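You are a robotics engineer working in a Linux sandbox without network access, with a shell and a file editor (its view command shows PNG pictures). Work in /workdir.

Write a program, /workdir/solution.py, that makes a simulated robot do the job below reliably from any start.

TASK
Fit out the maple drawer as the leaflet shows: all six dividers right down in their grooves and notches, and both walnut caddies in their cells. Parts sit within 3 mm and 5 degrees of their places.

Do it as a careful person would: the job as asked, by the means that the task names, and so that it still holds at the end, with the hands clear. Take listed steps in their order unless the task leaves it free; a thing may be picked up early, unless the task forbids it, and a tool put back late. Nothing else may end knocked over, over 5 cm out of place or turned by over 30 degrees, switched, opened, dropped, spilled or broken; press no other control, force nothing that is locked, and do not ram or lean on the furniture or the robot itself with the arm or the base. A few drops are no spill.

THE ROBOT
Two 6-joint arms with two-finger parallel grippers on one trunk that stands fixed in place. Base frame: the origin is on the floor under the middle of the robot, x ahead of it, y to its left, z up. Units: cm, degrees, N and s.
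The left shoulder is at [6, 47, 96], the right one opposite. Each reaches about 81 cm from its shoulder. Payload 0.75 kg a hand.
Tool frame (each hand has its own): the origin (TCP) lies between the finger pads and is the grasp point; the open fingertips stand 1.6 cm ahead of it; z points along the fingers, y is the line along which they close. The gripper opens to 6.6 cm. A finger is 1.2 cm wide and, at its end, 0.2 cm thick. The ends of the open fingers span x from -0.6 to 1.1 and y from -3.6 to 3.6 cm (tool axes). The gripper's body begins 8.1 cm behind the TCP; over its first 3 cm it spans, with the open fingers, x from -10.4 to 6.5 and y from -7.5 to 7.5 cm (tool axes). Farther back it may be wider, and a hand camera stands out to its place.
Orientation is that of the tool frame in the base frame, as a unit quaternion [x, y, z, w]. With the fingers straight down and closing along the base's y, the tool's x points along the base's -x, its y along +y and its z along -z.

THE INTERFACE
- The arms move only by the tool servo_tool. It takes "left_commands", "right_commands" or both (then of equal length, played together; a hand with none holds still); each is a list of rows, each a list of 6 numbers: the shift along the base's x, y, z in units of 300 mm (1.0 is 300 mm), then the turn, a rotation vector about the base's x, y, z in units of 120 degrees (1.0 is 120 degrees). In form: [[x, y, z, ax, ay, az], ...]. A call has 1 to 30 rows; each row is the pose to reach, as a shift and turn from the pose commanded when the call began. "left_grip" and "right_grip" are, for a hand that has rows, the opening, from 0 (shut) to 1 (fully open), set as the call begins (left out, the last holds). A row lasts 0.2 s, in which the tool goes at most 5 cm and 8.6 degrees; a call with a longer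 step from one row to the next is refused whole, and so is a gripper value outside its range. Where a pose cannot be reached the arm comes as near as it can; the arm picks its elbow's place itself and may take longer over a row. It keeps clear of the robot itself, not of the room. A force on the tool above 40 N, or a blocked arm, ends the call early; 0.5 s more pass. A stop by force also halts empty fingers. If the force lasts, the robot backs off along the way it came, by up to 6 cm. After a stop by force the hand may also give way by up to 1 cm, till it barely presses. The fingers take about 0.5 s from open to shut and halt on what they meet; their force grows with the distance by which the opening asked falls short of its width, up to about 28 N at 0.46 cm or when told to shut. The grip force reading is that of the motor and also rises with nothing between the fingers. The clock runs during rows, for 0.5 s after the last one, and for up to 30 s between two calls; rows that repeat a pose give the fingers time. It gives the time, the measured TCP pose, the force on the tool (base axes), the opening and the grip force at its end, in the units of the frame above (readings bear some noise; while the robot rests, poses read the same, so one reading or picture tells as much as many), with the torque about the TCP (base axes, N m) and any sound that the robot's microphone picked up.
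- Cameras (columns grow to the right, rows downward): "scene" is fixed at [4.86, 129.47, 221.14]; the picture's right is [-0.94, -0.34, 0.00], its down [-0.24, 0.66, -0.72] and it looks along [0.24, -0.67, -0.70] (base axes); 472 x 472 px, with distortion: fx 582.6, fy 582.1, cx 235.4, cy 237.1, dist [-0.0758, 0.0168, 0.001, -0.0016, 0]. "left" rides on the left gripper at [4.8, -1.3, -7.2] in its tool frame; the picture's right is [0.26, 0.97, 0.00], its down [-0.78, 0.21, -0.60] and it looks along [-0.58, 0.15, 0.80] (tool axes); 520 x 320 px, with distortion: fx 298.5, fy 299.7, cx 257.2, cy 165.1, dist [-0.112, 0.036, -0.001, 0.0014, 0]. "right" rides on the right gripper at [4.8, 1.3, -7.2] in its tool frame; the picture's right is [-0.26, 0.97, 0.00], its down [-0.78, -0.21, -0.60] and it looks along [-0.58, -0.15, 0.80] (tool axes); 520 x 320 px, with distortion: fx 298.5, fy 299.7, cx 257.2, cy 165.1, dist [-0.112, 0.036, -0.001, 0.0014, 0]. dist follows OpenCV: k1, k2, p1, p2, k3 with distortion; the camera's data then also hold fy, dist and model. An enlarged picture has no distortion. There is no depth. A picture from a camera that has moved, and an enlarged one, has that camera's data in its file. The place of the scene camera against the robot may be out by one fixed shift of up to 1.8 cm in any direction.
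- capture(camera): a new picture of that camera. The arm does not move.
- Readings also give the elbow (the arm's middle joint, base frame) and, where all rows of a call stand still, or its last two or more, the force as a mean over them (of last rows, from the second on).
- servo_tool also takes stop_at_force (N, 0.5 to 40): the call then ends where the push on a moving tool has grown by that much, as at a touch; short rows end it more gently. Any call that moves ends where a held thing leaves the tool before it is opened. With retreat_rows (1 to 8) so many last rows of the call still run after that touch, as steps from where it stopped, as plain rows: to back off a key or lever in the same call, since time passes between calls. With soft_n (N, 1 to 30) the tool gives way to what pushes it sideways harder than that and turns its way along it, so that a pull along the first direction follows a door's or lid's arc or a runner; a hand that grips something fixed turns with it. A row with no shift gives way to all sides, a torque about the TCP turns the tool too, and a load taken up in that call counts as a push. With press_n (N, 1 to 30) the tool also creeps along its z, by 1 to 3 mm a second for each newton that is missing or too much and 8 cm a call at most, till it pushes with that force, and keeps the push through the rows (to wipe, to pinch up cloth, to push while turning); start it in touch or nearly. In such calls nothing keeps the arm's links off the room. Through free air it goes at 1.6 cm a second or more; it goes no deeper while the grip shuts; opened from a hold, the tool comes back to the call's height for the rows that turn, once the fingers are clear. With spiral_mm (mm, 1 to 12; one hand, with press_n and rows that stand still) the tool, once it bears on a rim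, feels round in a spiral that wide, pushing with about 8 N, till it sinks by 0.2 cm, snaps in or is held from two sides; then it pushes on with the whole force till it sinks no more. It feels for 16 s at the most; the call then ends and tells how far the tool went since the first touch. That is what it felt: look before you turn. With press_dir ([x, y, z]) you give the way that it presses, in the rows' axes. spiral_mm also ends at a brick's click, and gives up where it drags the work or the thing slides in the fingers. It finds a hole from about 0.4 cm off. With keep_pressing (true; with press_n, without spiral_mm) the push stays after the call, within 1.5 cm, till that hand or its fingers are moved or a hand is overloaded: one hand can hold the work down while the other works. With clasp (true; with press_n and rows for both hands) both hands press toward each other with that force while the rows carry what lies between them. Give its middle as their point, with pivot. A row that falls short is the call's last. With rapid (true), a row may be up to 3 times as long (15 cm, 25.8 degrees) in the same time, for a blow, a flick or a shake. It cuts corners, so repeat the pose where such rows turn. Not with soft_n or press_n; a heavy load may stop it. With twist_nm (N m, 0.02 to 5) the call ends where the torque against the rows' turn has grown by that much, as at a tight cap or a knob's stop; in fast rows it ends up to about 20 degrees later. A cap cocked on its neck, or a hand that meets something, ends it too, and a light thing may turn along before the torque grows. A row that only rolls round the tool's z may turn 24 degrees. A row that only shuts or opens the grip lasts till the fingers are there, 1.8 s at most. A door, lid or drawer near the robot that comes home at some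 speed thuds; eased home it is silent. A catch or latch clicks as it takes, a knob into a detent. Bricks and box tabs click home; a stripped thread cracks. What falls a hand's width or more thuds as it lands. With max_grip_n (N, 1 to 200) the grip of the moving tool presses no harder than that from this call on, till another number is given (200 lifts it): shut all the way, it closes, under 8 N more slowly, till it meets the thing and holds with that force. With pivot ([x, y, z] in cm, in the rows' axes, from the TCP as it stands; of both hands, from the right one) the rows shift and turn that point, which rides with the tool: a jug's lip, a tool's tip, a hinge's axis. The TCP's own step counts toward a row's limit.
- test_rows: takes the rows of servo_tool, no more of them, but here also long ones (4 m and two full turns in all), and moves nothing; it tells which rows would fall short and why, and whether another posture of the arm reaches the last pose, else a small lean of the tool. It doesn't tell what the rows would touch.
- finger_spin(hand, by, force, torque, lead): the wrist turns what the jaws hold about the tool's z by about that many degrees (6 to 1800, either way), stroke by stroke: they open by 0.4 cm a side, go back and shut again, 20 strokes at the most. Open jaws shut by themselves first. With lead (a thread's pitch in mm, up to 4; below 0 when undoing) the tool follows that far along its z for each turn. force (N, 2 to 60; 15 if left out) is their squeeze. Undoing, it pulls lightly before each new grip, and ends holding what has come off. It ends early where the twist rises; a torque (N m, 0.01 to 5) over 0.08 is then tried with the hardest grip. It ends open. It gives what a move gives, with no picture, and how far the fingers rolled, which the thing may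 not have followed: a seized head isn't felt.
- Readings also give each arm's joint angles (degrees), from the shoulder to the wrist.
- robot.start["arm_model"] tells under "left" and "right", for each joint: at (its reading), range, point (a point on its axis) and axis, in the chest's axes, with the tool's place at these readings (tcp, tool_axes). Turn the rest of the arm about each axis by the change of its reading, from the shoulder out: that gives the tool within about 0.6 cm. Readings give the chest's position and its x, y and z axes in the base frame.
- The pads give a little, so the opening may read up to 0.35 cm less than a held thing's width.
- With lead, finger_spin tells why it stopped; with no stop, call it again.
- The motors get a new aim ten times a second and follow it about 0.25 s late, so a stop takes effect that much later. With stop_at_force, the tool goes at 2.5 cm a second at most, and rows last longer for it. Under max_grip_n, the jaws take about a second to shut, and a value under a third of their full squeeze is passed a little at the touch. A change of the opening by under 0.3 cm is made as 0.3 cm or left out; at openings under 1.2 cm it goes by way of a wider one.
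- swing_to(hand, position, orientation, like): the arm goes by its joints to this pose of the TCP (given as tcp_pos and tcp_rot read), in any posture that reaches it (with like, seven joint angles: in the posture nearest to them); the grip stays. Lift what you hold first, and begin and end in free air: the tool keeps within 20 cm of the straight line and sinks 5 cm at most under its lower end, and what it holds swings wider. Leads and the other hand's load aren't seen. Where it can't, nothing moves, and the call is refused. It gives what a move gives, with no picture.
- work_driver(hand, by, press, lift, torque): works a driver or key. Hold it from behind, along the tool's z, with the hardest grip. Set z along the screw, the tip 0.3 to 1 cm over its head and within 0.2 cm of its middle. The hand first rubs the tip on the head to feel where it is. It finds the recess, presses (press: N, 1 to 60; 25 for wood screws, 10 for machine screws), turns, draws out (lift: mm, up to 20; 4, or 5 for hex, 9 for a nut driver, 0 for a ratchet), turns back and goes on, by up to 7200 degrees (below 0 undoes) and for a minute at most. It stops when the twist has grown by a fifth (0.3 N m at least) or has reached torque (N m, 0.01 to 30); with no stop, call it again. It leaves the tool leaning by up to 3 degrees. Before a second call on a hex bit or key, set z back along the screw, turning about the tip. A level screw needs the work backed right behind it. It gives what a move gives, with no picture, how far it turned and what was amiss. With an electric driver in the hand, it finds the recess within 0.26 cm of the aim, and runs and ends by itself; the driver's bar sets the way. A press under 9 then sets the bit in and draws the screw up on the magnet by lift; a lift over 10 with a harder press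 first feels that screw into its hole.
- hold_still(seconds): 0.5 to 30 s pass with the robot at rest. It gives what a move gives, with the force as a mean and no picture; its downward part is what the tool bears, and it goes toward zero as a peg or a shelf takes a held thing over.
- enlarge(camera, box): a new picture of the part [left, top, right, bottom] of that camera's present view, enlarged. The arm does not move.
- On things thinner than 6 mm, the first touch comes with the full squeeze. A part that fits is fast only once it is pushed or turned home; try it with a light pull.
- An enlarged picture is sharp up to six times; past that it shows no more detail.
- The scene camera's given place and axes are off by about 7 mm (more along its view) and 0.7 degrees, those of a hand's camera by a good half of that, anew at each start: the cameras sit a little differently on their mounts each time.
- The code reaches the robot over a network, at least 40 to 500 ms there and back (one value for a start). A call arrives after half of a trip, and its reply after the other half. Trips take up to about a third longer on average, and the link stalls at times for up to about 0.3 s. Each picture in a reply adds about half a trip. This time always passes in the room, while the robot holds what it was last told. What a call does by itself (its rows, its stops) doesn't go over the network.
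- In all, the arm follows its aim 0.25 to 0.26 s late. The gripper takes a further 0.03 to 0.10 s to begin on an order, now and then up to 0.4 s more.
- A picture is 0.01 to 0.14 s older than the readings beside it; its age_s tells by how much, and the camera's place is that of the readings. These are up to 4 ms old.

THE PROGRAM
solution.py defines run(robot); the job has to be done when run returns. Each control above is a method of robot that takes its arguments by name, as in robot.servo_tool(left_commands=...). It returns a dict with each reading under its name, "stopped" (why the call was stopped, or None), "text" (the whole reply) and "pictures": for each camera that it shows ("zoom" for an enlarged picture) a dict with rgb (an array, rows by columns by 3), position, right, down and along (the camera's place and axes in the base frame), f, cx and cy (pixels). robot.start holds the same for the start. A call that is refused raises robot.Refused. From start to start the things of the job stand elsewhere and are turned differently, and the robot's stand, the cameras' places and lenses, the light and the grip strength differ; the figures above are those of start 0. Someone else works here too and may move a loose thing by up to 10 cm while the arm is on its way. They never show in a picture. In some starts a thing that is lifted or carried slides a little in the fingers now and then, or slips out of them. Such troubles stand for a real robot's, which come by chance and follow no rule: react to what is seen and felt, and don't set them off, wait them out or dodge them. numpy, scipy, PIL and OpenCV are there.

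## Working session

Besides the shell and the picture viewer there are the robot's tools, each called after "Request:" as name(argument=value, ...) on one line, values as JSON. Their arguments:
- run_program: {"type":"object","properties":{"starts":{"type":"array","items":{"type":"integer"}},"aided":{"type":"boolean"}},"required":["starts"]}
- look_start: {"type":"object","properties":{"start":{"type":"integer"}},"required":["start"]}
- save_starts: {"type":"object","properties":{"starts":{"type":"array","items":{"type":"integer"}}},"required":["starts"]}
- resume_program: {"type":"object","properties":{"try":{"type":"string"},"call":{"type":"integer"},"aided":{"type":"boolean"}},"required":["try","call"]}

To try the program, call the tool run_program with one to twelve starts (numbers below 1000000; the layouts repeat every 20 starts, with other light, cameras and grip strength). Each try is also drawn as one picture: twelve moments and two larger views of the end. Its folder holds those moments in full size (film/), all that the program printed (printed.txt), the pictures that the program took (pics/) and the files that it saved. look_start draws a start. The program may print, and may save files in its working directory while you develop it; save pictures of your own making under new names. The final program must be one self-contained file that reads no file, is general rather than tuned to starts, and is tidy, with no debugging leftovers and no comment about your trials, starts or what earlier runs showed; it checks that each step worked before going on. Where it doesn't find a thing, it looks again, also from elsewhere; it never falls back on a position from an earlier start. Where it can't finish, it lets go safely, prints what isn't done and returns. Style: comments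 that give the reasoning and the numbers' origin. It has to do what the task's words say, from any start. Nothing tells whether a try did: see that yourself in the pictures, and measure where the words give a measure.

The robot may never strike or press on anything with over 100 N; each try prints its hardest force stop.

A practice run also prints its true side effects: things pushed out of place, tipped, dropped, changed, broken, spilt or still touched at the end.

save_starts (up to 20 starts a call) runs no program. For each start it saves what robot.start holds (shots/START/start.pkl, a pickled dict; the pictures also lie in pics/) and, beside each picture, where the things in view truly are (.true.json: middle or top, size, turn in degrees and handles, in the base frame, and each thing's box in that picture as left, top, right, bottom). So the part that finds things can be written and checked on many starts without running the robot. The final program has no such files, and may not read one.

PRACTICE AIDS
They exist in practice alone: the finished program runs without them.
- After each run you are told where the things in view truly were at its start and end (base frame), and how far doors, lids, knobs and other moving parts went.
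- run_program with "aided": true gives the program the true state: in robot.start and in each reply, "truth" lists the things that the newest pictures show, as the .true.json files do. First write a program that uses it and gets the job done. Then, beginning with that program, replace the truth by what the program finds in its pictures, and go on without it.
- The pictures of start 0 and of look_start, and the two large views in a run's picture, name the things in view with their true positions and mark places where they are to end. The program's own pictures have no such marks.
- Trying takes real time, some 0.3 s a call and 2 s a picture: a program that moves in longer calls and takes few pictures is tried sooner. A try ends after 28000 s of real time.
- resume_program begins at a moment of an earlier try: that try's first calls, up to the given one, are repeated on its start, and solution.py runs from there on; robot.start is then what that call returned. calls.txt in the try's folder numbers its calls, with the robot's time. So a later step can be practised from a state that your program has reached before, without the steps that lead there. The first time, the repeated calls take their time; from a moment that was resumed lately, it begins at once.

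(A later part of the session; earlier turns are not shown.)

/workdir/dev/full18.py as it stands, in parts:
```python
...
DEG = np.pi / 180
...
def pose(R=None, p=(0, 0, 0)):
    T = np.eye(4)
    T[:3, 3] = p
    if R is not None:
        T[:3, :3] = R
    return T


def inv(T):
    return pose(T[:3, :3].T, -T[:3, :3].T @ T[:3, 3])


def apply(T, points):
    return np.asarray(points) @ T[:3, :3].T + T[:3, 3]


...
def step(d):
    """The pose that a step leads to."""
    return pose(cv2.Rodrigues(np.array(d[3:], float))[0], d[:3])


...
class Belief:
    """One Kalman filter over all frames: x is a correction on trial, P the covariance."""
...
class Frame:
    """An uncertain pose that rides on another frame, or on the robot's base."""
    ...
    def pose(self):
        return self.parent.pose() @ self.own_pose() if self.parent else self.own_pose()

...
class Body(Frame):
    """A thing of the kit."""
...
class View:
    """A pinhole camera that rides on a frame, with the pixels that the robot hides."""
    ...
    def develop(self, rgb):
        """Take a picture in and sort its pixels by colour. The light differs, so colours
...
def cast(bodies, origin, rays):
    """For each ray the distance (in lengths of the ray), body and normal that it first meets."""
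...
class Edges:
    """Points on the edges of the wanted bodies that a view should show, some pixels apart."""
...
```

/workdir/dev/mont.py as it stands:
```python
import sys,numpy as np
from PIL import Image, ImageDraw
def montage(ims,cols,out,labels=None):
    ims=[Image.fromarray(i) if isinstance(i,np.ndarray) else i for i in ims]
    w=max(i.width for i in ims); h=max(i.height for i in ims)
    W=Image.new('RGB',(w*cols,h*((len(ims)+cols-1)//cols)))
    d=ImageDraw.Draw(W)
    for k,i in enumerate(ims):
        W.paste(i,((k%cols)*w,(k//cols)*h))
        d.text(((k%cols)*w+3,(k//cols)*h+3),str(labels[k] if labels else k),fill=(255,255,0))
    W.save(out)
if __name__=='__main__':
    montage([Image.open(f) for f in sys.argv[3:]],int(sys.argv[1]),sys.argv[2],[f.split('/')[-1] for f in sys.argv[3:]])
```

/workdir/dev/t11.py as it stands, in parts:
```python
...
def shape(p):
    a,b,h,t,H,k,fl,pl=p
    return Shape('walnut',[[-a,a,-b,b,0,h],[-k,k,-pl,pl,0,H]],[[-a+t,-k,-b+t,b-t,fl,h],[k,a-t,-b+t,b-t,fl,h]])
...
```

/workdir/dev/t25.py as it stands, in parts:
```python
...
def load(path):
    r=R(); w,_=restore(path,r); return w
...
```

```bash
cd /workdir; for s in 6 9 10 16 19 21 23 25 47 34 35 57; do echo "== $s: $(grep -c 'Trying again' runs/018_start$s/printed.txt) retries; $(grep 'checkpoint' runs/018_start$s/printed.txt | awk '{printf "%s ",$5}')"; grep 'Trying again\|^The .* arm' runs/018_start$s/printed.txt | cut -c1-90 | sort | uniq -c; done
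```

```text
== 6: 0 retries; 48 102 151 200 249 326 371 635 
      2 The left arm: stopped in row 11 (left hand): the force on the tool changed by as much as w
      2 The left arm: stopped in row 12 (left hand): the force on the tool changed by as much as w
== 9: 0 retries; 50 101 152 201 247 321 363 439 
== 10: 0 retries; 52 106 165 217 272 355 416 504 
== 16: 3 retries; 55 102 157 242 291 411 479 583 
      1 Trying again: the caddy is not where it was.
      2 Trying again: the short divider is not where it was.
== 19: 3 retries; 54 108 159 256 318 419 468 548 
      1 The left arm: stopped in row 6 (left hand): the held thing left the tool; the commanded po
      1 Trying again: the caddy has left the fingers.
      1 Trying again: the cross divider is not where it was.
      1 Trying again: the short divider is not where it was.
== 21: 20 retries; 51 99 148 217 285 
      1 The right arm: stopped in row 10 (right hand): the held thing left the tool; the commanded
      1 Trying again: the cross divider has left the fingers.
     19 Trying again: the short divider is not where it was.
== 23: 0 retries; 56 130 186 235 286 392 443 567 
== 25: 2 retries; 56 118 169 221 342 387 602 743 
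      1 The right arm: stopped in row 7 (right hand): the held thing left the tool; the commanded 
      1 The right arm: stopped in row 9 (right hand): the held thing left the tool; the commanded 
      1 Trying again: the cross divider has left the fingers.
      1 Trying again: the short divider has left the fingers.
== 47: 3 retries; 53 136 187 
      1 Trying again: the cross divider does not go in.
      2 Trying again: the cross divider is not where it was.
== 34: 1 retries; 55 105 152 244 293 383 439 583 
      1 Trying again: the caddy is not where it was.
== 35: 0 retries; 52 102 151 199 253 296 338 432 
== 57: 16 retries; 51 114 166 219 270 
      5 The left arm: stopped in row 10 (left hand): the force on the tool changed by as much as w
      1 The left arm: stopped in row 7 (left hand): the force on the tool changed by as much as wa
      2 The left arm: stopped in row 8 (left hand): the force on the tool changed by as much as wa
      2 The left arm: stopped in row 9 (left hand): the force on the tool changed by as much as wa
      2 Trying again: a short divider is nowhere to be seen.
      1 Trying again: the short divider does not go in.
      1 Trying again: the short divider is not seen in the fingers.
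     12 Trying again: the short divider is not where it was.
```

```bash
cd /workdir; grep -v '^   colour\|^  look' runs/018_start47/printed.txt | cut -c1-170 | head -90
```

```text
   edges 97 3 of 3 [49.08 48.77 77.45] xyz [  0.44  -0.24 -73.93] [-96.  96. -42. -11. -40.  95. -43. -13. -40.  93. -40. -14. -45.  95. -42. -11. -38.  96.  96.  97.  96
   truth [49.5, 48.6, 78.0] 16.0 0 [75.2, 80.8] rec 1 drawer [41.33  8.56 75.2 ]
   edges 89 3 of 3 [34.33 53.21 77.38] xyz [-13.14  -3.01 -13.36] [-131.   87. -157. -115.  -76.   87. -133. -105.  -81.   85.  -91.  -41.  -64.   87. -105.  -74.  -78.  
   truth [34.8, 53.2, 77.9] 75.0 14 [73.9, 81.9] rec 2 drawer [41.33  8.56 75.2 ]
kit [41.33  8.53 75.18 -0.   -0.    0.01]
checkpoint 0 at call 53
two-notch divider cost 0.0 left [-0.35  0.    4.  ] [ 0.  0. -1.] 0.6 [6.1 0.  0.6] 53
   opening 0.53 [ 1.35 -1.    0.32 -0.09 -0.23 -0.08]
@   -5.5-16.5 -1.7  0.0 | s -0.5 y -0.2  0.4 d -2.6-12.0 -> s -1.6 y -0.9  0.0 d -1.8-12.2 lean 1.0 [-0.34  4.3 ] [47.6, 8.5, 84.8] -90.0 2 [81.8, 87.8]
@    5.5 -5.5 -1.7  0.0 | s -0.9 y -0.5 -0.4 d  6.2 -4.1 -> s -1.5 y -1.4 -1.2 d  5.3  0.1 lean 2.0 [-0.42  4.36] [47.6, 8.5, 83.9] -90.0 1 [81.2, 86.6]
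@    5.5 -5.5  0.9  0.0 | s -0.4 y  0.0  1.2 d  8.3 -3.3 ->  lean 2.0 [-0.42  4.36] 
@    5.5 -5.5  1.5 -0.7 | s -0.1 y -0.4 -1.2 d  4.9 -7.6 ->  lean 2.0 [-0.42  4.36] 
@    5.5 -5.5  1.8  0.0 | s -0.2 y  0.1  0.8 d  6.4 -6.4 ->  lean 2.0 [-0.42  4.36] 
@    5.5 -5.5  2.2 -0.4 | s -0.1 y  0.2  0.2 d  5.9 -5.8 ->  lean 2.0 [-0.42  4.36] 
@    6.0  7.0  2.2 -0.4 | s  1.0 y -0.9 -0.7 d  4.4  3.8 -> s  0.0 y -1.3 -1.1 d  8.8 -1.2 lean 0.2 [-0.31  4.31] [47.6, 8.6, 83.7] -90.0 2 [80.8, 86.7]
@    5.5 -5.5  0.9  0.0 | s -0.5 y  0.1  2.1 d  8.3 -3.3 ->  lean 0.2 [-0.31  4.31] 
@    5.5 -5.5  1.6 -1.0 | s  0.1 y -0.3 -1.5 d  4.7 -7.5 ->  lean 0.2 [-0.31  4.31] 
@    5.5 -5.5  1.8 -0.1 | s  0.3 y  0.0  0.3 d  6.3 -5.9 ->  lean 0.2 [-0.31  4.31] 
@    6.0  7.0  2.2  0.7 | s  1.3 y -1.1 -0.4 d  3.8  4.1 -> s  0.2 y -1.4 -1.1 d 10.2 -0.3 lean -1.9 [-0.24  4.35] [47.7, 8.6, 83.6] -90.0 2 [80.7, 86.6]
@    5.5 -5.5  0.9  0.0 | s -0.2 y -1.0 -0.5 d  6.7 -4.8 ->  lean -1.9 [-0.24  4.35] 
@    5.5 -5.5  1.3  0.3 | s  0.6 y  0.6  2.2 d  8.7 -2.7 ->  lean -1.9 [-0.24  4.35] 
@    5.5 -5.5  1.3 -0.7 | s  0.3 y -0.3 -0.7 d  5.3 -6.0 ->  lean -1.9 [-0.24  4.35] 
@    6.0  7.0  2.1  0.8 | s  1.4 y -0.7  0.9 d  5.2  6.0 -> s -0.7 y -1.3 -0.1 d 10.8  0.7 lean -3.8 [-0.24  4.3 ] [47.6, 8.6, 83.5] -90.0 1 [80.6, 86.5]
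@   -5.5-16.5 -1.7  0.0 | s -1.7 y -0.7 -0.8 d -8.1-19.9 -> s -1.5 y -1.7 -1.0 d -8.0-18.9 lean -3.7 [-0.21  4.33] [47.7, 8.5, 85.5] -90.0 2 [82.5, 88.5]
@    5.5 -5.5 -1.7  0.0 | s -0.8 y  0.1  0.5 d  7.7 -2.1 -> s -0.9 y -0.5  0.1 d  6.9 -2.6 lean -3.7 [-0.22  4.26] [47.6, 8.5, 83.9] -90.0 2 [80.9, 86.8]
@    5.5 -5.5  0.9  0.0 | s  0.2 y -0.5  0.3 d  6.6 -4.9 ->  lean -3.7 [-0.22  4.26] 
@    6.0  7.0  0.9  1.6 | s  1.3 y -1.1  1.4 d  5.3  6.6 -> s -1.1 y -1.2  0.7 d 13.0 -1.4 lean -6.6 [-0.19  4.24] [47.6, 8.6, 83.5] -90.0 2 [80.4, 86.7]
@    5.5 -5.5  0.9  0.0 | s  0.3 y -0.5 -0.3 d  6.4 -4.7 ->  lean -6.6 [-0.19  4.24] 
@    6.0  7.0  1.3  1.1 | s  0.1 y -0.8  0.5 d  7.0  6.6 -> s  0.6 y -1.2 -0.1 d 10.1  8.9 lean -6.8 [-0.15  4.35] [47.6, 8.6, 83.3] -90.0 0 [80.8, 85.8]
@   17.0 17.0  0.5  0.0 | s  1.0 y  0.6 -0.2 d 17.2 18.1 -> s  0.1 y -0.7 -0.6 d 15.9 17.4 lean -6.8 [-0.18  4.22] [47.6, 8.6, 82.5] -90.0 0 [79.9, 85.1]
@   43.0 43.0  0.0  0.0 | s -0.4 y -0.9 -0.1 d 44.1 43.9 -> s -0.6 y -1.1 -0.5 d 43.9 44.5 lean -6.7 [-0.17  4.24] [47.6, 8.5, 79.7] -90.0 0 [77.1, 82.3]
@   59.5 59.5  0.0  0.0 | s -0.5 y -0.7 -0.6 d 57.8 56.6 -> s -0.3 y -0.5 -0.9 d 56.9 59.0 lean -6.3 [-0.15  4.3 ] [47.6, 8.5, 78.4] -90.0 0 [75.8, 80.9]
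   left at [ 0.53 -0.77  0.21 -0.1  -0.26  0.04]
checkpoint 1 at call 136
four-notch divider cost 0.0 left [0.4 0.  4. ] [ 0.  0. -1.] 0.6 [-4.1  0.   0.6] 136
   opening 0.52 [ 0.27  0.16 -0.42  0.09 -0.18 -0.11]
@   -5.5-16.5 -1.7  0.0 | s -2.4 y -0.2  0.3 d -4.0-16.1 -> s -1.8 y  0.1  0.9 d -3.6-16.2 lean 0.3 [0.42 3.86] [37.4, 8.6, 85.1] -90.0 2 [82.0, 88.2]
@    5.5 -5.5 -1.7  0.0 | s -1.3 y -0.0 -1.0 d  5.6 -5.0 -> s -0.9 y  0.5 -0.6 d  5.5 -5.4 lean 0.3 [0.42 3.81] [37.3, 8.6, 84.1] -90.0 2 [81.0, 87.1]
@    5.5 -5.5  0.9  0.0 | s -0.3 y  0.4 -0.5 d  5.0 -6.4 ->  lean 0.3 [0.42 3.81] 
@    5.5 -5.5  1.4  0.3 | s -0.3 y  0.7  0.5 d  6.2 -5.7 ->  lean 0.3 [0.42 3.81] 
@    5.5 -5.5  1.9 -0.0 | s  0.9 y  1.3  1.2 d  5.7 -6.1 ->  lean 0.3 [0.42 3.81] 
@    5.5 -5.5  1.9 -0.7 | s  0.5 y  0.8  0.0 d  6.4 -5.1 ->  lean 0.3 [0.42 3.81] 
@    6.0  7.0  1.9 -0.7 | s  0.7 y  1.3 -0.0 d  7.5  7.0 -> s  0.7 y  1.1  0.6 d  7.7  7.5 lean 0.2 [0.44 3.82] [37.4, 8.5, 83.3] -90.0 0 [80.8, 85.8]
@   17.0 17.0  1.5  0.0 | s -0.6 y  0.4 -0.8 d 17.5 17.1 -> s  0.4 y  0.8  0.2 d 15.8 18.3 lean -0.5 [0.44 3.82] [37.4, 8.5, 82.4] -90.0 1 [79.7, 85.0]
@   43.0 43.0  0.0  0.0 | s -0.1 y -0.1 -0.2 d 43.5 43.3 -> s -0.2 y  0.7 -0.1 d 43.0 43.7 lean -0.7 [0.46 3.81] [37.4, 8.6, 79.7] -90.0 0 [77.1, 82.3]
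@   59.5 59.5  0.0  0.0 | s -0.3 y  0.4  0.7 d 57.3 57.9 -> s -0.5 y  1.2  0.7 d 59.3 56.6 lean -0.2 [0.48 3.84] [37.4, 8.6, 78.3] -90.0 0 [75.8, 80.8]
   left at [ 0.82  0.57 -0.31  0.19 -0.51  0.13]
checkpoint 2 at call 187
cross divider cost 7.8 right [-1.89  0.    4.17] [ 0.42  0.   -0.91] 0.6 [1.  0.  0.6] 187
   opening 0.5 [ 0.69  0.87  0.95 -0.02  0.09  0.05]
@@ h   8.0 miss [-0.8 -0.1 -2.4] lean 25.8 [-1.83  4.44] [42.4, 8.5, 78.9] 80.0 2 [76.0, 81.8]
@@ h  -1.0 miss [-1.4  1.4  1.5] lean 26.0 [-1.81  4.42] [42.4, 8.7, 78.3] 80.0 0 [75.8, 80.8]
   left at [-0.89  1.21  0.31  0.5  -0.45  0.45]
cross divider cost 0.3 left [0.4  0.   3.97] [-0.09  0.   -1.  ] 0.6 [0.  5.1 0.6] 218
Trying again: the cross divider is not where it was.
   edges 43 3 of 3 [42.7   8.93 78.21] xyz [-179.16    0.02  -99.81] [  41.  -50.   37.   26.   28.   25. -911. -911. -911. -911.   31.   31.   43.   30. -720. -720. -720
   truth [42.4, 8.7, 78.3] 80.0 0 [75.8, 80.8] rec 3 drawer [41.68  8.66 75.28]
cross divider cost 1.3 right [1.61 0.   0.59] [-0.5   0.    0.87] 0.6 None 230
Trying again: the cross divider is not where it was.
   edges 44 3 of 3 [42.6   8.84 78.49] xyz [-179.88    0.29  -99.73] [   40.   -42.    37.    32.    42.    40.    32.    38.    37.    31.    40.    44.    35.    38. -1
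   truth [42.4, 8.7, 78.3] 80.0 0 [75.8, 80.8] rec 4 drawer [41.68  8.67 75.29]
cross divider cost 1.3 right [1.61 0.   0.59] [-0.5   0.    0.87] 0.6 None 241
   opening 0.5 [-0.84 -0.88 -1.5  -0.16  0.2   0.05]
cross divider cost 0.0 left [-0.35  0.    4.  ] [ 0.  0. -1.] 0.6 [0.  5.1 0.6] 254
   rendezvous 6.403784690704254 2412 [40.25  1.32 93.01]
   opening 0.5 [ 1.01 -0.18  0.32  0.06 -0.05  0.39]
@   -5.5-16.5 -1.7  0.0 | s -3.0 y -0.2 -0.5 d -4.7-16.0 -> s -2.1 y -0.7 -0.0 d -3.5-16.3 lean -0.2 [-0.01  3.97] [41.6, 13.6, 85.1] -180.0 177 [82.0, 88.2]
@    5.5 -5.5 -1.7  0.0 | s  0.5 y -1.4 -0.5 d  5.7 -3.6 -> s -0.4 y -1.2 -0.9 d  5.4 -3.4 lean -0.0 [-0.07  3.97] [41.4, 13.6, 84.0] -180.0 178 [81.1, 87.0]
@    5.5 -5.5  0.9  0.0 | s  0.1 y -1.3 -1.3 d  6.3 -4.2 ->  lean -0.0 [-0.07  3.97] 
@    5.5 -5.5  1.0  0.8 | s -1.2 y -0.0  0.3 d  5.3 -6.4 ->  lean -0.0 [-0.07  3.97] 
@    5.5 -5.5  2.0  0.6 | s  0.4 y -1.1 -0.6 d  6.0 -5.0 ->  lean -0.0 [-0.07  3.97] 
@    6.0  7.0  2.0  0.6 | s  0.4 y -0.8 -0.8 d  6.0  6.6 -> s  0.9 y -1.0 -0.9 d  5.9  6.7 lean -0.0 [-0.03  3.96] [41.4, 13.6, 83.5] -180.0 180 [81.0, 86.0]
@   17.0 17.0  1.6  0.0 | s  0.8 y -1.2 -0.9 d 17.3 17.2 -> s  0.2 y -1.2 -1.1 d 17.9 17.9 lean -0.1 [-0.1   3.98] [41.4, 13.6, 82.4] -180.0 180 [79.9, 84.9]
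@   43.0 43.0  0.0  0.0 | s -0.4 y  0.1 -0.1 d 34.1 34.0 -> s  0.2 y -0.2 -0.1 d 33.2 33.5 lean 0.1 [-0.03  3.91] [41.5, 13.6, 80.8] -180.0 180 [78.3, 83.3]
@   27.0 27.0  0.0  0.0 | s -0.5 y -0.1  0.2 d 28.4 28.7 -> s -0.0 y -0.2  0.3 d 28.7 28.7 lean 0.0 [0.03 3.93] [41.6, 13.6, 81.2] -180.0 180 [78.7, 83.7]
@   27.0 27.0  0.9  0.0 | s -0.1 y -0.3  0.0 d 28.6 28.5 ->  lean 0.0 [0.03 3.93] 
@   43.0 43.0  0.9  0.0 | s  1.0 y  0.1  0.6 d 33.6 33.1 -> s  0.3 y -0.4  0.1 d 33.7 33.5 lean 0.1 [-0.05  3.92] [41.5, 13.6, 80.8] -180.0 180 [78.3, 83.3]
@   27.0 27.0  0.9  0.0 | s  0.2 y  0.0 -0.1 d 27.7 28.1 -> s  0.2 y -0.2 -0.3 d 27.6 28.3 lean 0.1 [-0.04  3.89] [41.5, 13.6, 81.3] -180.0 180 [78.8, 83.8]
@   27.0 27.0  0.9  0.0 | s  0.3 y -0.3  0.1 d 27.8 27.7 ->  lean 0.1 [-0.04  3.89] 
@   43.0 43.0  0.9  0.0 | s -0.5 y  0.2  0.7 d 33.8 32.5 -> s  0.1 y  0.1  0.4 d 33.6 33.1 lean 0.3 [-0.02  3.88] [41.5, 13.6, 80.8] -180.0 180 [78.3, 83.3]
@   27.0 27.0  0.9  0.0 | s -0.5 y  0.2 -0.2 d 29.1 28.9 -> s  1.4 y -0.9 -1.2 d 27.8 30.5 lean 0.8 [0.01 3.88] [41.5, 13.6, 81.2] -180.0 180 [78.6, 83.8]
@   27.0 27.0  0.9  0.0 | s  1.2 y -1.0 -1.0 d 28.2 28.9 ->  lean 0.8 [0.01 3.88] 
@   -5.5-16.5 -1.7  0.0 | s -2.4 y  0.0  0.6 d -3.6-14.8 -> s -2.5 y -0.3  0.8 d -3.2-14.8 lean 0.7 [-0.03  3.9 ] [41.7, 13.5, 85.0] 180.0 177 [81.9, 88.1]
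@    5.5 -5.5 -1.7  0.0 | s -1.4 y -1.2 -1.1 d  6.0 -4.2 -> s -2.2 y -0.2 -0.1 d  6.5 -4.8 lean 0.6 [-0.05  3.92] [41.6, 13.6, 84.0] -180.0 178 [81.0, 87.0]
@    5.5 -5.5  0.9  0.0 | s  0.5 y -1.1 -1.3 d  6.0 -4.7 ->  lean 0.6 [-0.05  3.92] 
@    5.5 -5.5  0.9  0.8 | s -0.1 y -0.6  0.1 d  4.4 -6.4 ->  lean 0.6 [-0.05  3.92] 
@    5.5 -5.5  1.2  0.7 | s  0.4 y -1.1 -1.0 d  6.2 -5.0 ->  lean 0.6 [-0.05  3.92] 
@    5.5 -5.5  1.2  1.3 | s  0.6 y -0.8  0.0 d  4.6 -5.6 ->  lean 0.6 [-0.05  3.92] 
@    6.0  7.0  1.2  1.3 | s  0.8 y -0.9 -0.4 d  6.4  7.1 -> s  1.4 y -1.1 -0.8 d  5.6  7.3 lean 0.8 [-0.01  3.89] [41.4, 13.7, 83.4] -180.0 179 [80.9, 86.0]
@   17.0 17.0  0.8  0.0 | s  0.9 y -0.9 -0.9 d 16.5 16.9 -> s  0.6 y -0.6 -0.5 d 16.3 16.9 lean 0.8 [-0.06  3.9 ] [41.5, 13.6, 82.4] -180.0 179 [79.9, 84.9]
```

```bash
cd /workdir/runs; grep -B3 -m1 'Trying again' 018_start47/printed.txt | cut -c1-150; grep -B3 -m1 'short divider is not where' 018_start57/printed.txt | cut -c1-150; grep -B3 -m1 'short divider is not where' 018_start16/printed.txt | cut -c1-150;  grep -B3 -m1 'cross divider is not where' 018_start19/printed.txt | cut -c1-150; n47=$(grep -B1 -m1 'Trying again' 018_start47/printed.txt | head -1 | awk '{printf "%03d",$2}'); n57=$(grep -B1 -m1 'short divider is not where' 018_start57/printed.txt | head -1 | awk '{printf "%03d",$2}');  n16=$(grep -B1 -m1 'short divider is not where' 018_start16/printed.txt | head -1 | awk '{printf "%03d",$2}'); python3 ../dev/mont.py 2 /tmp/m.jpg 018_start21/v272.jpg 018_start47/v$n47.jpg 018_start57/v$n57.jpg 018_start16/v$n16.jpg
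```

```text
  look 103 call 222 left f273 blur 1 dra:0.68/37 two:0.54/80 fou:0.69/87 cro:0.54/128 0.1s
  look 104 call 224 left f273 blur 1 dra!:0.45/26 two:0.55/85 fou:0.73/84 cro!:0.39/111 0.2s
  look 105 call 225 left f273 blur 1 dra!:0.39/27 two:0.55/85 fou:0.75/82 cro!:0.43/113 0.2s
Trying again: the cross divider is not where it was.
  look 469 call 850 left f273 blur 1 dra:0.80/32 two:0.71/38 fou:0.69/50 cro!:0.44/50 cro:0.84/8 cad:0.79/9 sho:0.74/47 0.5s
  look 470 call 852 left f273 blur 1 dra:0.84/41 two:0.73/40 fou:0.71/57 cro:0.50/42 cad!:0.83/1 sho!:0.39/52 0.2s
  look 471 call 853 left f273 blur 0 dra:0.84/38 two:0.76/40 fou:0.67/55 cro!:0.50/42 cad!:0.83/1 sho!:0.41/52 0.2s
Trying again: the short divider is not where it was.
short divider cost 0.1 left [0.4  0.   3.97] [-0.09  0.   -1.  ] 0.6 [-7.6 10.2  0.6] 322
  look 164 call 326 left f273 blur 1 dra:0.64/49 two:0.51/71 fou!:0.35/30 cro:0.57/98 cro:0.50/38 sho!:0.50/47 cad:0.84/11 0.3s
  look 165 call 327 left f273 blur 0 dra:0.63/51 two:0.52/71 fou!:0.37/30 cro:0.59/98 cro!:0.48/38 sho!:0.42/47 cad:0.84/11 0.3s
Trying again: the short divider is not where it was.
  look 92 call 199 left f273 blur 0 dra:0.72/34 two!:0.37/81 fou:0.70/68 cro:0.51/85 cro:0.86/63 0.3s
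  look 93 call 201 left f273 blur 1 dra!:0.47/22 two!:0.35/87 fou:0.70/72 cro!:0.49/107 0.2s
  look 94 call 202 left f273 blur 1 dra:0.54/23 two!:0.36/86 fou:0.70/71 cro!:0.47/106 0.2s
Trying again: the cross divider is not where it was.
```

View /tmp/m.jpg

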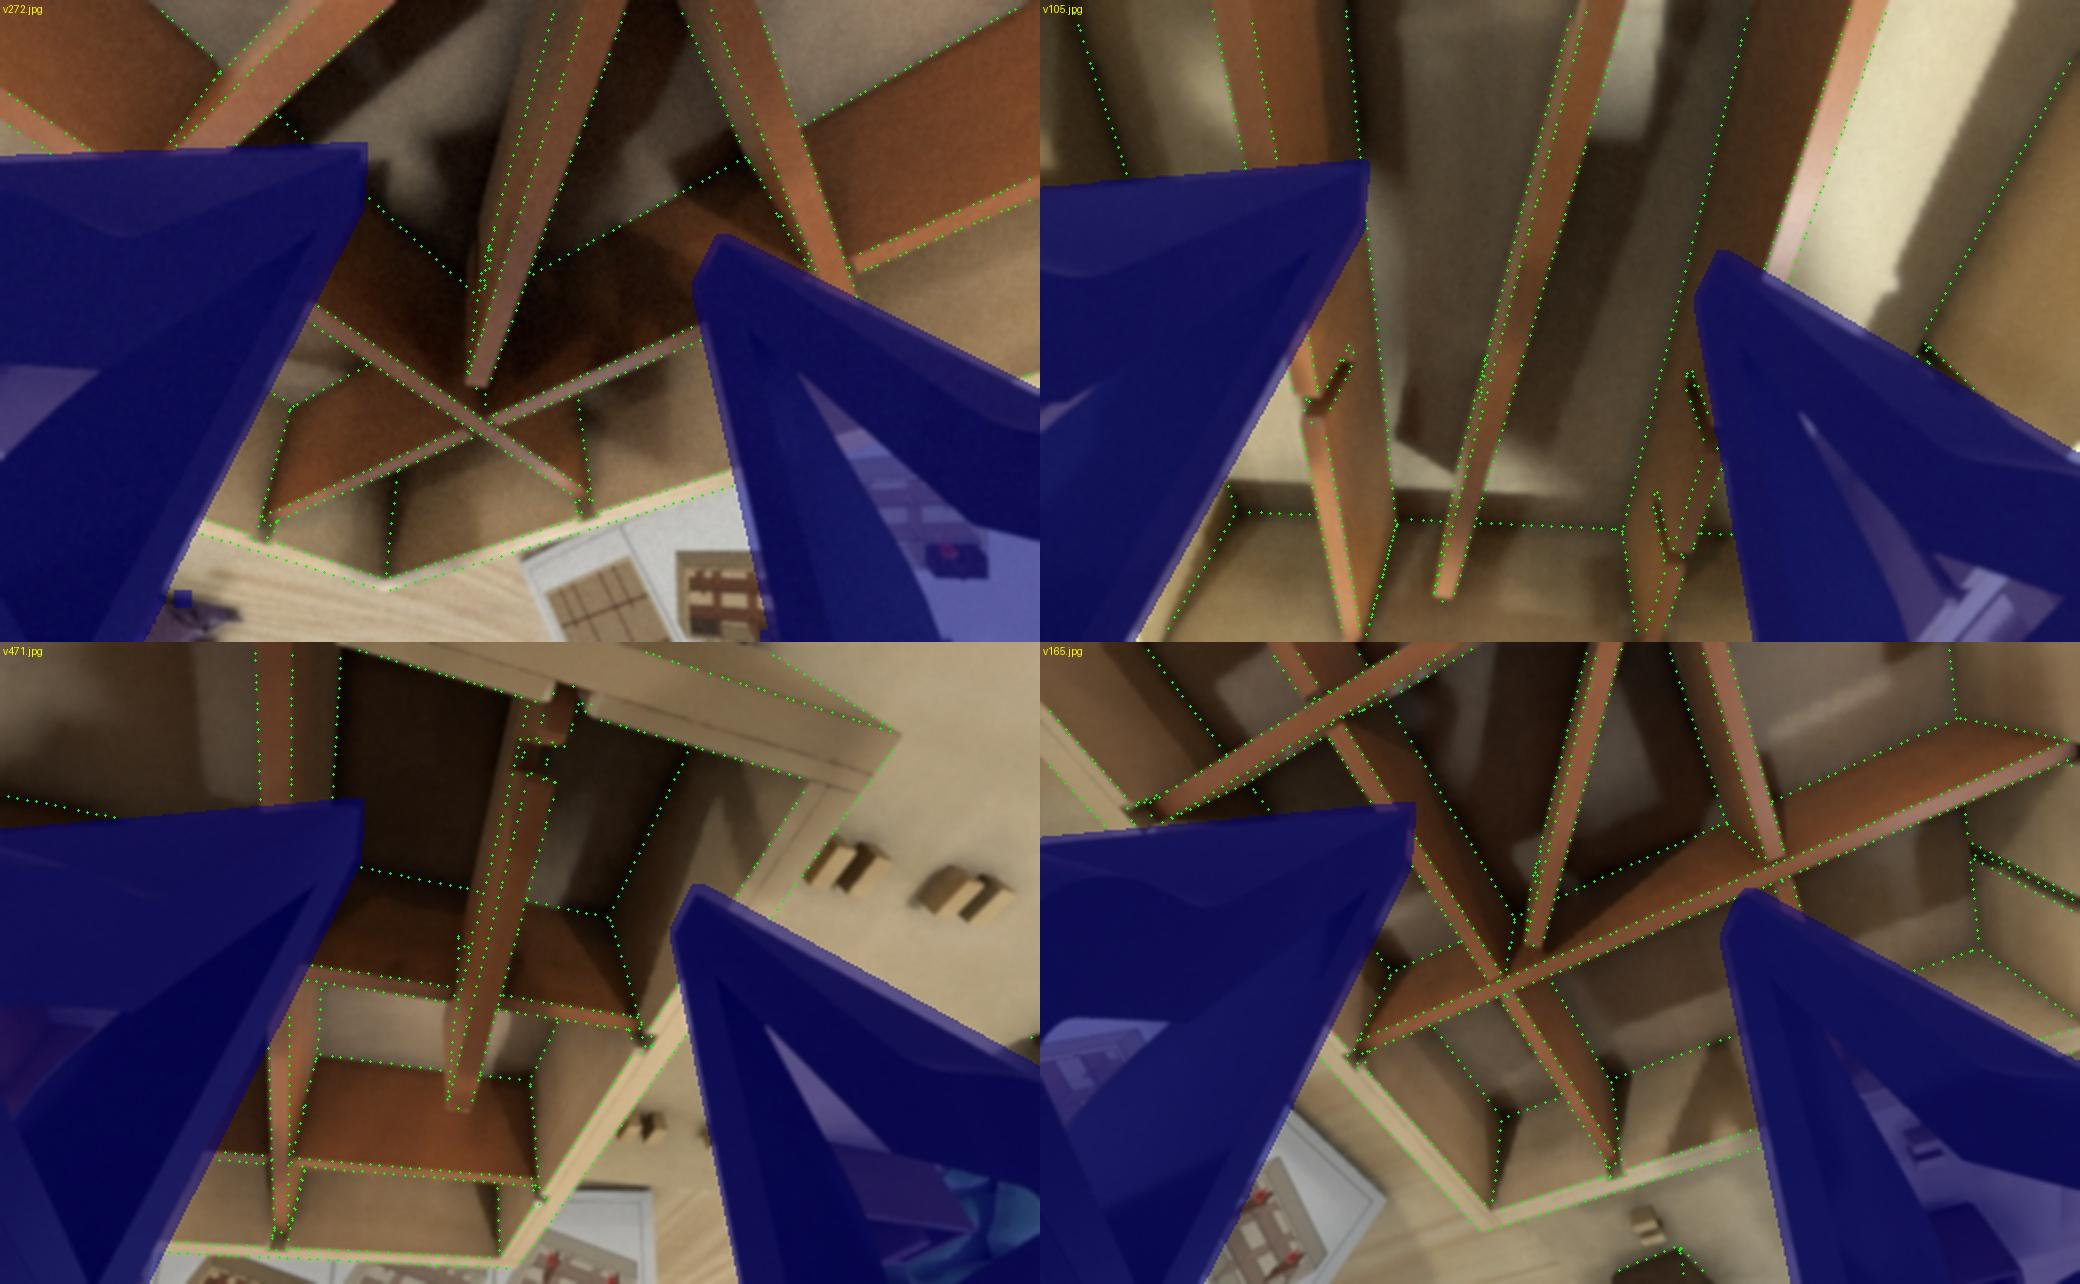

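```bash
cd /workdir/dev; rm -f /tmp/looks_017*; cat > lk.py <<'EOF'
# rebuild a view and bodies from a dumped look
import pickle, numpy as np
def looks(run):
    L=pickle.load(open(f'/workdir/runs/{run}/looks.pkl','rb')); calls=pickle.load(open(f'/workdir/runs/{run}/log.pkl','rb'))['calls']
    for l in L: l['rgb']=calls[l['call']-1][2]['pictures']['zoom']['rgb']; l['truth']=calls[l['call']-1][2].get('truth')
    return L
def rebuild(M,L):
    b=M.Belief(); cam=M.Frame(b,None,L['T'],np.zeros(6))
    bodies=[M.Body(b,n,None,P,np.zeros(6)) for n,P in zip(L['names'],L['poses'])]
    v=M.View(cam,np.eye(4),L['f'],L['centre'],L['size'][::-1]); v.develop(L['rgb'])
    v.hidden=np.unpackbits(L['hidden'])[:L['size'][0]*L['size'][1]].reshape(L['size'])>0
    return b,v,bodies
EOF
cat > b1.py <<'EOF'
# benchmark items: colour profiles across the model's edges of one body, at right and at wrong poses
import sys
import full18 as M
from full18 import *
from lk import *
rng=np.random.default_rng(int(sys.argv[1])); items=[]
OFF=np.arange(-14,14.1,.5)
def item(v,bodies,body):
    e=Edges(v,bodies,[body])
    if len(e.owner)<20: return None
    info=[]
    for sign in (-1,1):
        rays=v.rays(e.pixel+1.3*sign*e.across); far,which,normal=cast(bodies,v.T[:3,3],rays); hit=v.T[:3,3]+rays*far[:,None]
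        wood=np.array([['maple','cherry','walnut','board'].index(x.shape.wood) for x in bodies]+[4])[which]
        for k in bodies: wood[(abs(apply(inv(k.pose()),hit)-k.shape.middle)<k.shape.hollow).all(1)]=5
        info.append(dict(wood=wood,which=which,normal=normal,hit=hit,local=apply(inv(bodies[1].pose()),hit)))
    along=e.across[:,None,None,::-1]*[1,-1]*np.array([[-2],[0],[2]])
    grid=e.pixel[:,None,None]+e.across[:,None,None]*OFF[:,None,None]+along
    u,vv=grid.reshape(len(grid),-1,2).astype(np.float32).transpose(2,0,1)
    col=cv2.remap(v.rgb,u,vv,cv2.INTER_CUBIC,borderMode=cv2.BORDER_REPLICATE).reshape(len(grid),-1,3,3).mean(2)
    hid=cv2.remap(v.hidden.astype(np.uint8),u,vv,cv2.INTER_NEAREST,borderValue=1).reshape(len(grid),-1,3).any(2)
    return dict(col=col,hid=hid,a=info[0],b=info[1],slope=e.slope,edge=e.edge,depth=e.depth,f=v.f,name=body.name)
STOP={'018_start47':229,'018_start57':300}
for run in sys.argv[2:]:
    for L in looks(run):
        if L['call']>STOP.get(run,9999) or not any(L['seen']) or L['n']<6: continue
        b,v,bodies=rebuild(M,L)
        for k,body in enumerate(bodies):
            if k==0: continue
            p=0.5 if L['subject'][k] else 0.04
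            if L['subject'][k] and not L['held'][k]: p=1
            if rng.random()>p: continue
            P=body.local; it=item(v,bodies,body)
            if it is None: continue
            meta=dict(run=run,n=L['n'],cam=L['cam'],held=L['held'][k],subject=L['subject'][k],seen=L['seen'][k])
            items.append(dict(it,good=True,**meta))
            if k>1:
                d=np.zeros(6); d[1]=rng.choice([-1,1])*rng.uniform(1.1,2.5); d[0]=rng.choice([-1,1])*rng.uniform(1,2.5); d[5]=rng.normal()*3*DEG
                body.local=P@step(d); it=item(v,bodies,body); body.local=P
                if it: items.append(dict(it,good=False,**meta))
    print(run,len(items),flush=True)
pickle.dump(items,open(f'/tmp/bench{sys.argv[1]}.pkl','wb'))
EOF
(python3 b1.py 0 018_start{6,9,10,16,19,21} & python3 b1.py 1 018_start{23,25,47,34,35,57}; wait) 2>&1 | tail -12; ls -la /tmp/bench*
```

```text
018_start23 467
018_start6 519
018_start9 850
018_start25 961
018_start47 1081
018_start10 1253
018_start34 1497
018_start16 1694
018_start35 1837
018_start57 2022
018_start19 2084
018_start21 2406
-rw-r--r-- 1 agent agent 316589093 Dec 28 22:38 /tmp/bench0.pkl
-rw-r--r-- 1 agent agent 257409652 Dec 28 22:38 /tmp/bench1.pkl
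```

```bash
cd /workdir; wc -l src/*.py; cat src/p0_head.py src/p1_model.py
```

```text
  106 src/p0_head.py
  120 src/p1_model.py
   93 src/p2_filter.py
  240 src/p3_vision.py
  281 src/p4_arm.py
  257 src/p5_room.py
  144 src/p6_setup.py
  227 src/p7_plan.py
  305 src/p8_fit.py
  127 src/p9_job.py
 1900 total
"""Fit out the maple drawer: six dividers and two caddies, as the leaflet shows.

The arms' readings are off by several degrees, while a groove takes a divider only
within about 2 mm. So the kit itself serves as a calibration target: one Kalman filter
holds the errors of both arms and all cameras and the pose of every part, and each
picture corrects it by the edges of a model of the kit. One hand carries a part while
the other hand's camera watches it go in.

Units are cm and radians. A pose is a 4 x 4 matrix; a small step of a pose is a
6-vector (shift, rotation vector) in that pose's own axes.
"""
import collections
import functools
import itertools

import cv2
import numpy as np
from scipy.spatial.transform import Rotation

DEG = np.pi / 180
X, Y, Z = 0, 1, 2


class Trouble(Exception):
    """A step could not be done; the text says why."""


class Astray(Trouble):
    """A part is not where it was believed to be."""


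# ---------------------------------------------------------------- poses

def rot(axis, angle):
    c, s = np.cos(angle), np.sin(angle)
    i, j = (axis + 1) % 3, (axis + 2) % 3
    R = np.eye(3)
    R[i, i] = R[j, j] = c
    R[j, i], R[i, j] = s, -s
    return R


def pose(R=None, p=(0, 0, 0)):
    T = np.eye(4)
    T[:3, 3] = p
    if R is not None:
        T[:3, :3] = R
    return T


def inv(T):
    return pose(T[:3, :3].T, -T[:3, :3].T @ T[:3, 3])


def apply(T, points):
    return np.asarray(points) @ T[:3, :3].T + T[:3, 3]


def moved(T, balls):
    """Balls are rows [x, y, z, radius]."""
    return np.c_[apply(T, balls[:, :3]), balls[:, 3]]


def raised(T, height):
    return pose(p=(0, 0, height)) @ T


def step(d):
    """The pose that a step leads to."""
    return pose(cv2.Rodrigues(np.array(d[3:], float))[0], d[:3])


def unstep(T):
    return np.r_[T[:3, 3], Rotation.from_matrix(T[:3, :3]).as_rotvec()]


def gap(A, B):
    """Shift and turn from B to A, in the axes in which both are given."""
    return unstep(pose(A[:3, :3] @ B[:3, :3].T, A[:3, 3] - B[:3, 3]))


def skew(p):
    return np.cross(np.eye(3), p)


def adjoint(T):
    """Carries a step in the axes of T over to the axes in which T is given."""
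    A = np.zeros((6, 6))
    A[:3, :3] = A[3:, 3:] = T[:3, :3]
    A[:3, 3:] = skew(T[:3, 3]) @ T[:3, :3]
    return A


def spread(shift, degrees):
    """Standard deviations of a step, from one number or three for each half."""
    return np.r_[np.broadcast_to(shift, 3), np.broadcast_to(degrees, 3) * DEG]


def norm(v):
    return np.linalg.norm(v, axis=-1)


def unit(v):
    return v / (norm(v)[..., None] + 1e-12)


# ---------------------------------------------------------------- the kit
# Kit axes: origin under the drawer's middle, x to its back, y to its left. A part's
# origin is under its middle, with x along its length. Sizes are measured on the parts.

TABLE, BOARD = 74.0, 1.2                # the table's height, the board's thickness
RIM, FLOOR, WALL = 6.4, 0.6, 1.2        # the drawer's rim and floor above the board; its walls
HALF_X, HALF_Y = 13.5, 16.5             # the drawer's outside
SLOT, GROOVE, NOTCH = 0.72, 0.4, 2.6    # width of grooves and notches; their depths
THICK, TALL = 0.6, 5.0                  # a divider's section
BACK_RAIL, FRONT_RAIL = 6.1, -4.1       # x of the grooves in the side walls
INNER, OUTER = 5.1, 10.2                # y of the cross and of the short dividers
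SHORT_AT = -7.6                         # x of a short divider's middle
CELL = (9.35, 10.35)                    # middle of the back left cell


class Shape:
    """Boxes [x0, x1, y0, y1, z0, z1] with others cut out of them, and the edges of that."""

    def __init__(self, wood, solid, cut=()):
        self.wood = wood
        every = np.array(list(solid) + list(cut), float).reshape(-1, 3, 2)
        grid = [np.unique(every[:, a].round(4)) for a in range(3)]
        cells = np.meshgrid(*[(g[1:] + g[:-1]) / 2 for g in grid], indexing='ij')
        full = np.zeros(cells[0].shape, bool)
        for k, box in enumerate(every):
            inside = [(c > lo) & (c < hi) for c, (lo, hi) in zip(cells, box)]
            full[np.all(inside, 0)] = k < len(solid)
        self.boxes = np.array([[[g[i] for g, i in zip(grid, corner)] for corner in box]
                               for box in self._merge(full)])
        self.low, self.high = self.boxes[:, 0].min(0), self.boxes[:, 1].max(0)
        self.corners = np.array(list(itertools.product(*zip(self.low, self.high))))
        self.hulls = [self.corners]     # boxes in which to look for its colour
        self.middle, self.half = every[0].mean(1), np.ptp(every[0], axis=1) / 2     # of its main box
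        self.hollow = np.zeros(3)       # half the size of a dark space round the middle
        # Points 1.2 mm apart along the edges, short of the corners, which are eased.
        points, along, edge = [], [], []
        for k, (a, b) in enumerate(self._creases(full, grid)):
            n = max(1, int((norm(b - a) - 0.4) / 0.12))
            points.append((a + b) / 2 + np.outer(np.arange(n) - (n - 1) / 2, unit(b - a)) * 0.12)
            along += [unit(b - a)] * n
            edge += [k] * n
        self.points, self.along, self.edge = np.concatenate(points), np.array(along), np.array(edge)

    @staticmethod
    def _merge(full):
        """Few large boxes of cells that cover the full ones."""
        left = full.copy()
        while left.any():
            low = np.argwhere(left)[0]
            high = low + 1
            for a in (Z, Y, X):
                grow = np.eye(3, dtype=int)[a]
                while high[a] < full.shape[a] and full[tuple(map(slice, low, high + grow))].all():
                    high = high + grow
            left[tuple(map(slice, low, high))] = False
            yield low, high

    @staticmethod
    def _creases(full, grid):
        """An edge runs where one or three of the four cells round a grid line are full."""
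        for a in range(3):
            b, c = (a + 1) % 3, (a + 2) % 3
            F = np.pad(full.transpose(a, b, c), 1).astype(int)
            code = F[:, :-1, :-1] + 2 * F[:, 1:, :-1] + 4 * F[:, :-1, 1:] + 8 * F[:, 1:, 1:]
            code[~np.isin(code, (1, 2, 4, 8, 7, 11, 13, 14))] = 0
            for j, k in np.argwhere(code.any(0)):
                breaks = np.flatnonzero(np.diff(code[:, j, k]))
                for first, last in zip(breaks, breaks[1:]):
                    if code[last, j, k]:
                        ends = np.zeros((2, 3))
                        ends[:, a], ends[:, b], ends[:, c] = grid[a][[first, last]], grid[b][j], grid[c][k]
                        yield ends


def drawer_shape():
    x, y, h = HALF_X - WALL, HALF_Y - WALL, SLOT / 2
    cut = [[-x, x, -y, y]]
    cut += [[at - h, at + h, -y - GROOVE, y + GROOVE] for at in (BACK_RAIL, FRONT_RAIL)]
    cut += [[-x - GROOVE, x + GROOVE, at - h, at + h] for at in (-INNER, INNER)]
    cut += [[-x - GROOVE, 0, at - h, at + h] for at in (-OUTER, OUTER)]
    return Shape('maple', [[-HALF_X, HALF_X, -HALF_Y, HALF_Y, 0, RIM]], [c + [FLOOR, RIM] for c in cut])


def divider_shape(length, notches, open_upward):
    across, heights = [-THICK / 2, THICK / 2], [TALL - NOTCH, TALL] if open_upward else [0, NOTCH]
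    return Shape('cherry', [[-length / 2, length / 2] + across + [0, TALL]],
                 [[at - SLOT / 2, at + SLOT / 2] + across + heights for at in notches])


def caddy_shape():
    """Its x runs along the raised partition, by which it is held like a divider."""
    shape = Shape('walnut', [[-2.8, 2.8, -4.65, 4.65, 0, 4.6], [-2.4, 2.4, -0.4, 0.4, 0, 5.6]],
                  [[-2.4, 2.4, -4.25, -0.4, 0.4, 4.6], [-2.4, 2.4, 0.4, 4.25, 0.4, 4.6]])
    # The open top counts twice, as the sides are easily taken for shadows.
    shape.hulls = [shape.corners.clip((-9, -9, bottom), (9, 9, 4.6)) for bottom in (0, 4.5)]
    shape.hollow = np.array([2.45, 4.3, 2.25])
    return shape


# The dividers stand along x in racks on the board: kind, y of the rack, x of its blocks.
RACKS = [('two-notch divider', 28.0, 8.5), ('four-notch divider', 22.5, 8.5),
         ('cross divider', -22.5, 8.5), ('cross divider', -28.0, 8.5),
         ('short divider', -33.5, 2.5), ('short divider', -39.0, 2.5)]


def board_shape():
    blocks = [[sx * x - 0.8, sx * x + 0.8] + sorted([y + sy * 0.35, y + sy * 1.15]) + [0, 1.2]
              for _, y, x in RACKS for sx in (-1, 1) for sy in (-1, 1)]
    return Shape('board', [[-16, 16, -44, 44, -BOARD, 0]] + blocks)


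SHAPES = {'board': board_shape(),
          'drawer': drawer_shape(),
          'two-notch divider': divider_shape(31.3, (-INNER, INNER), True),
          'four-notch divider': divider_shape(31.3, (-OUTER, -INNER, INNER, OUTER), True),
          'cross divider': divider_shape(25.3, (FRONT_RAIL, BACK_RAIL), False),
          'short divider': divider_shape(10.1, (FRONT_RAIL - SHORT_AT,), False),
          'caddy': caddy_shape()}
```

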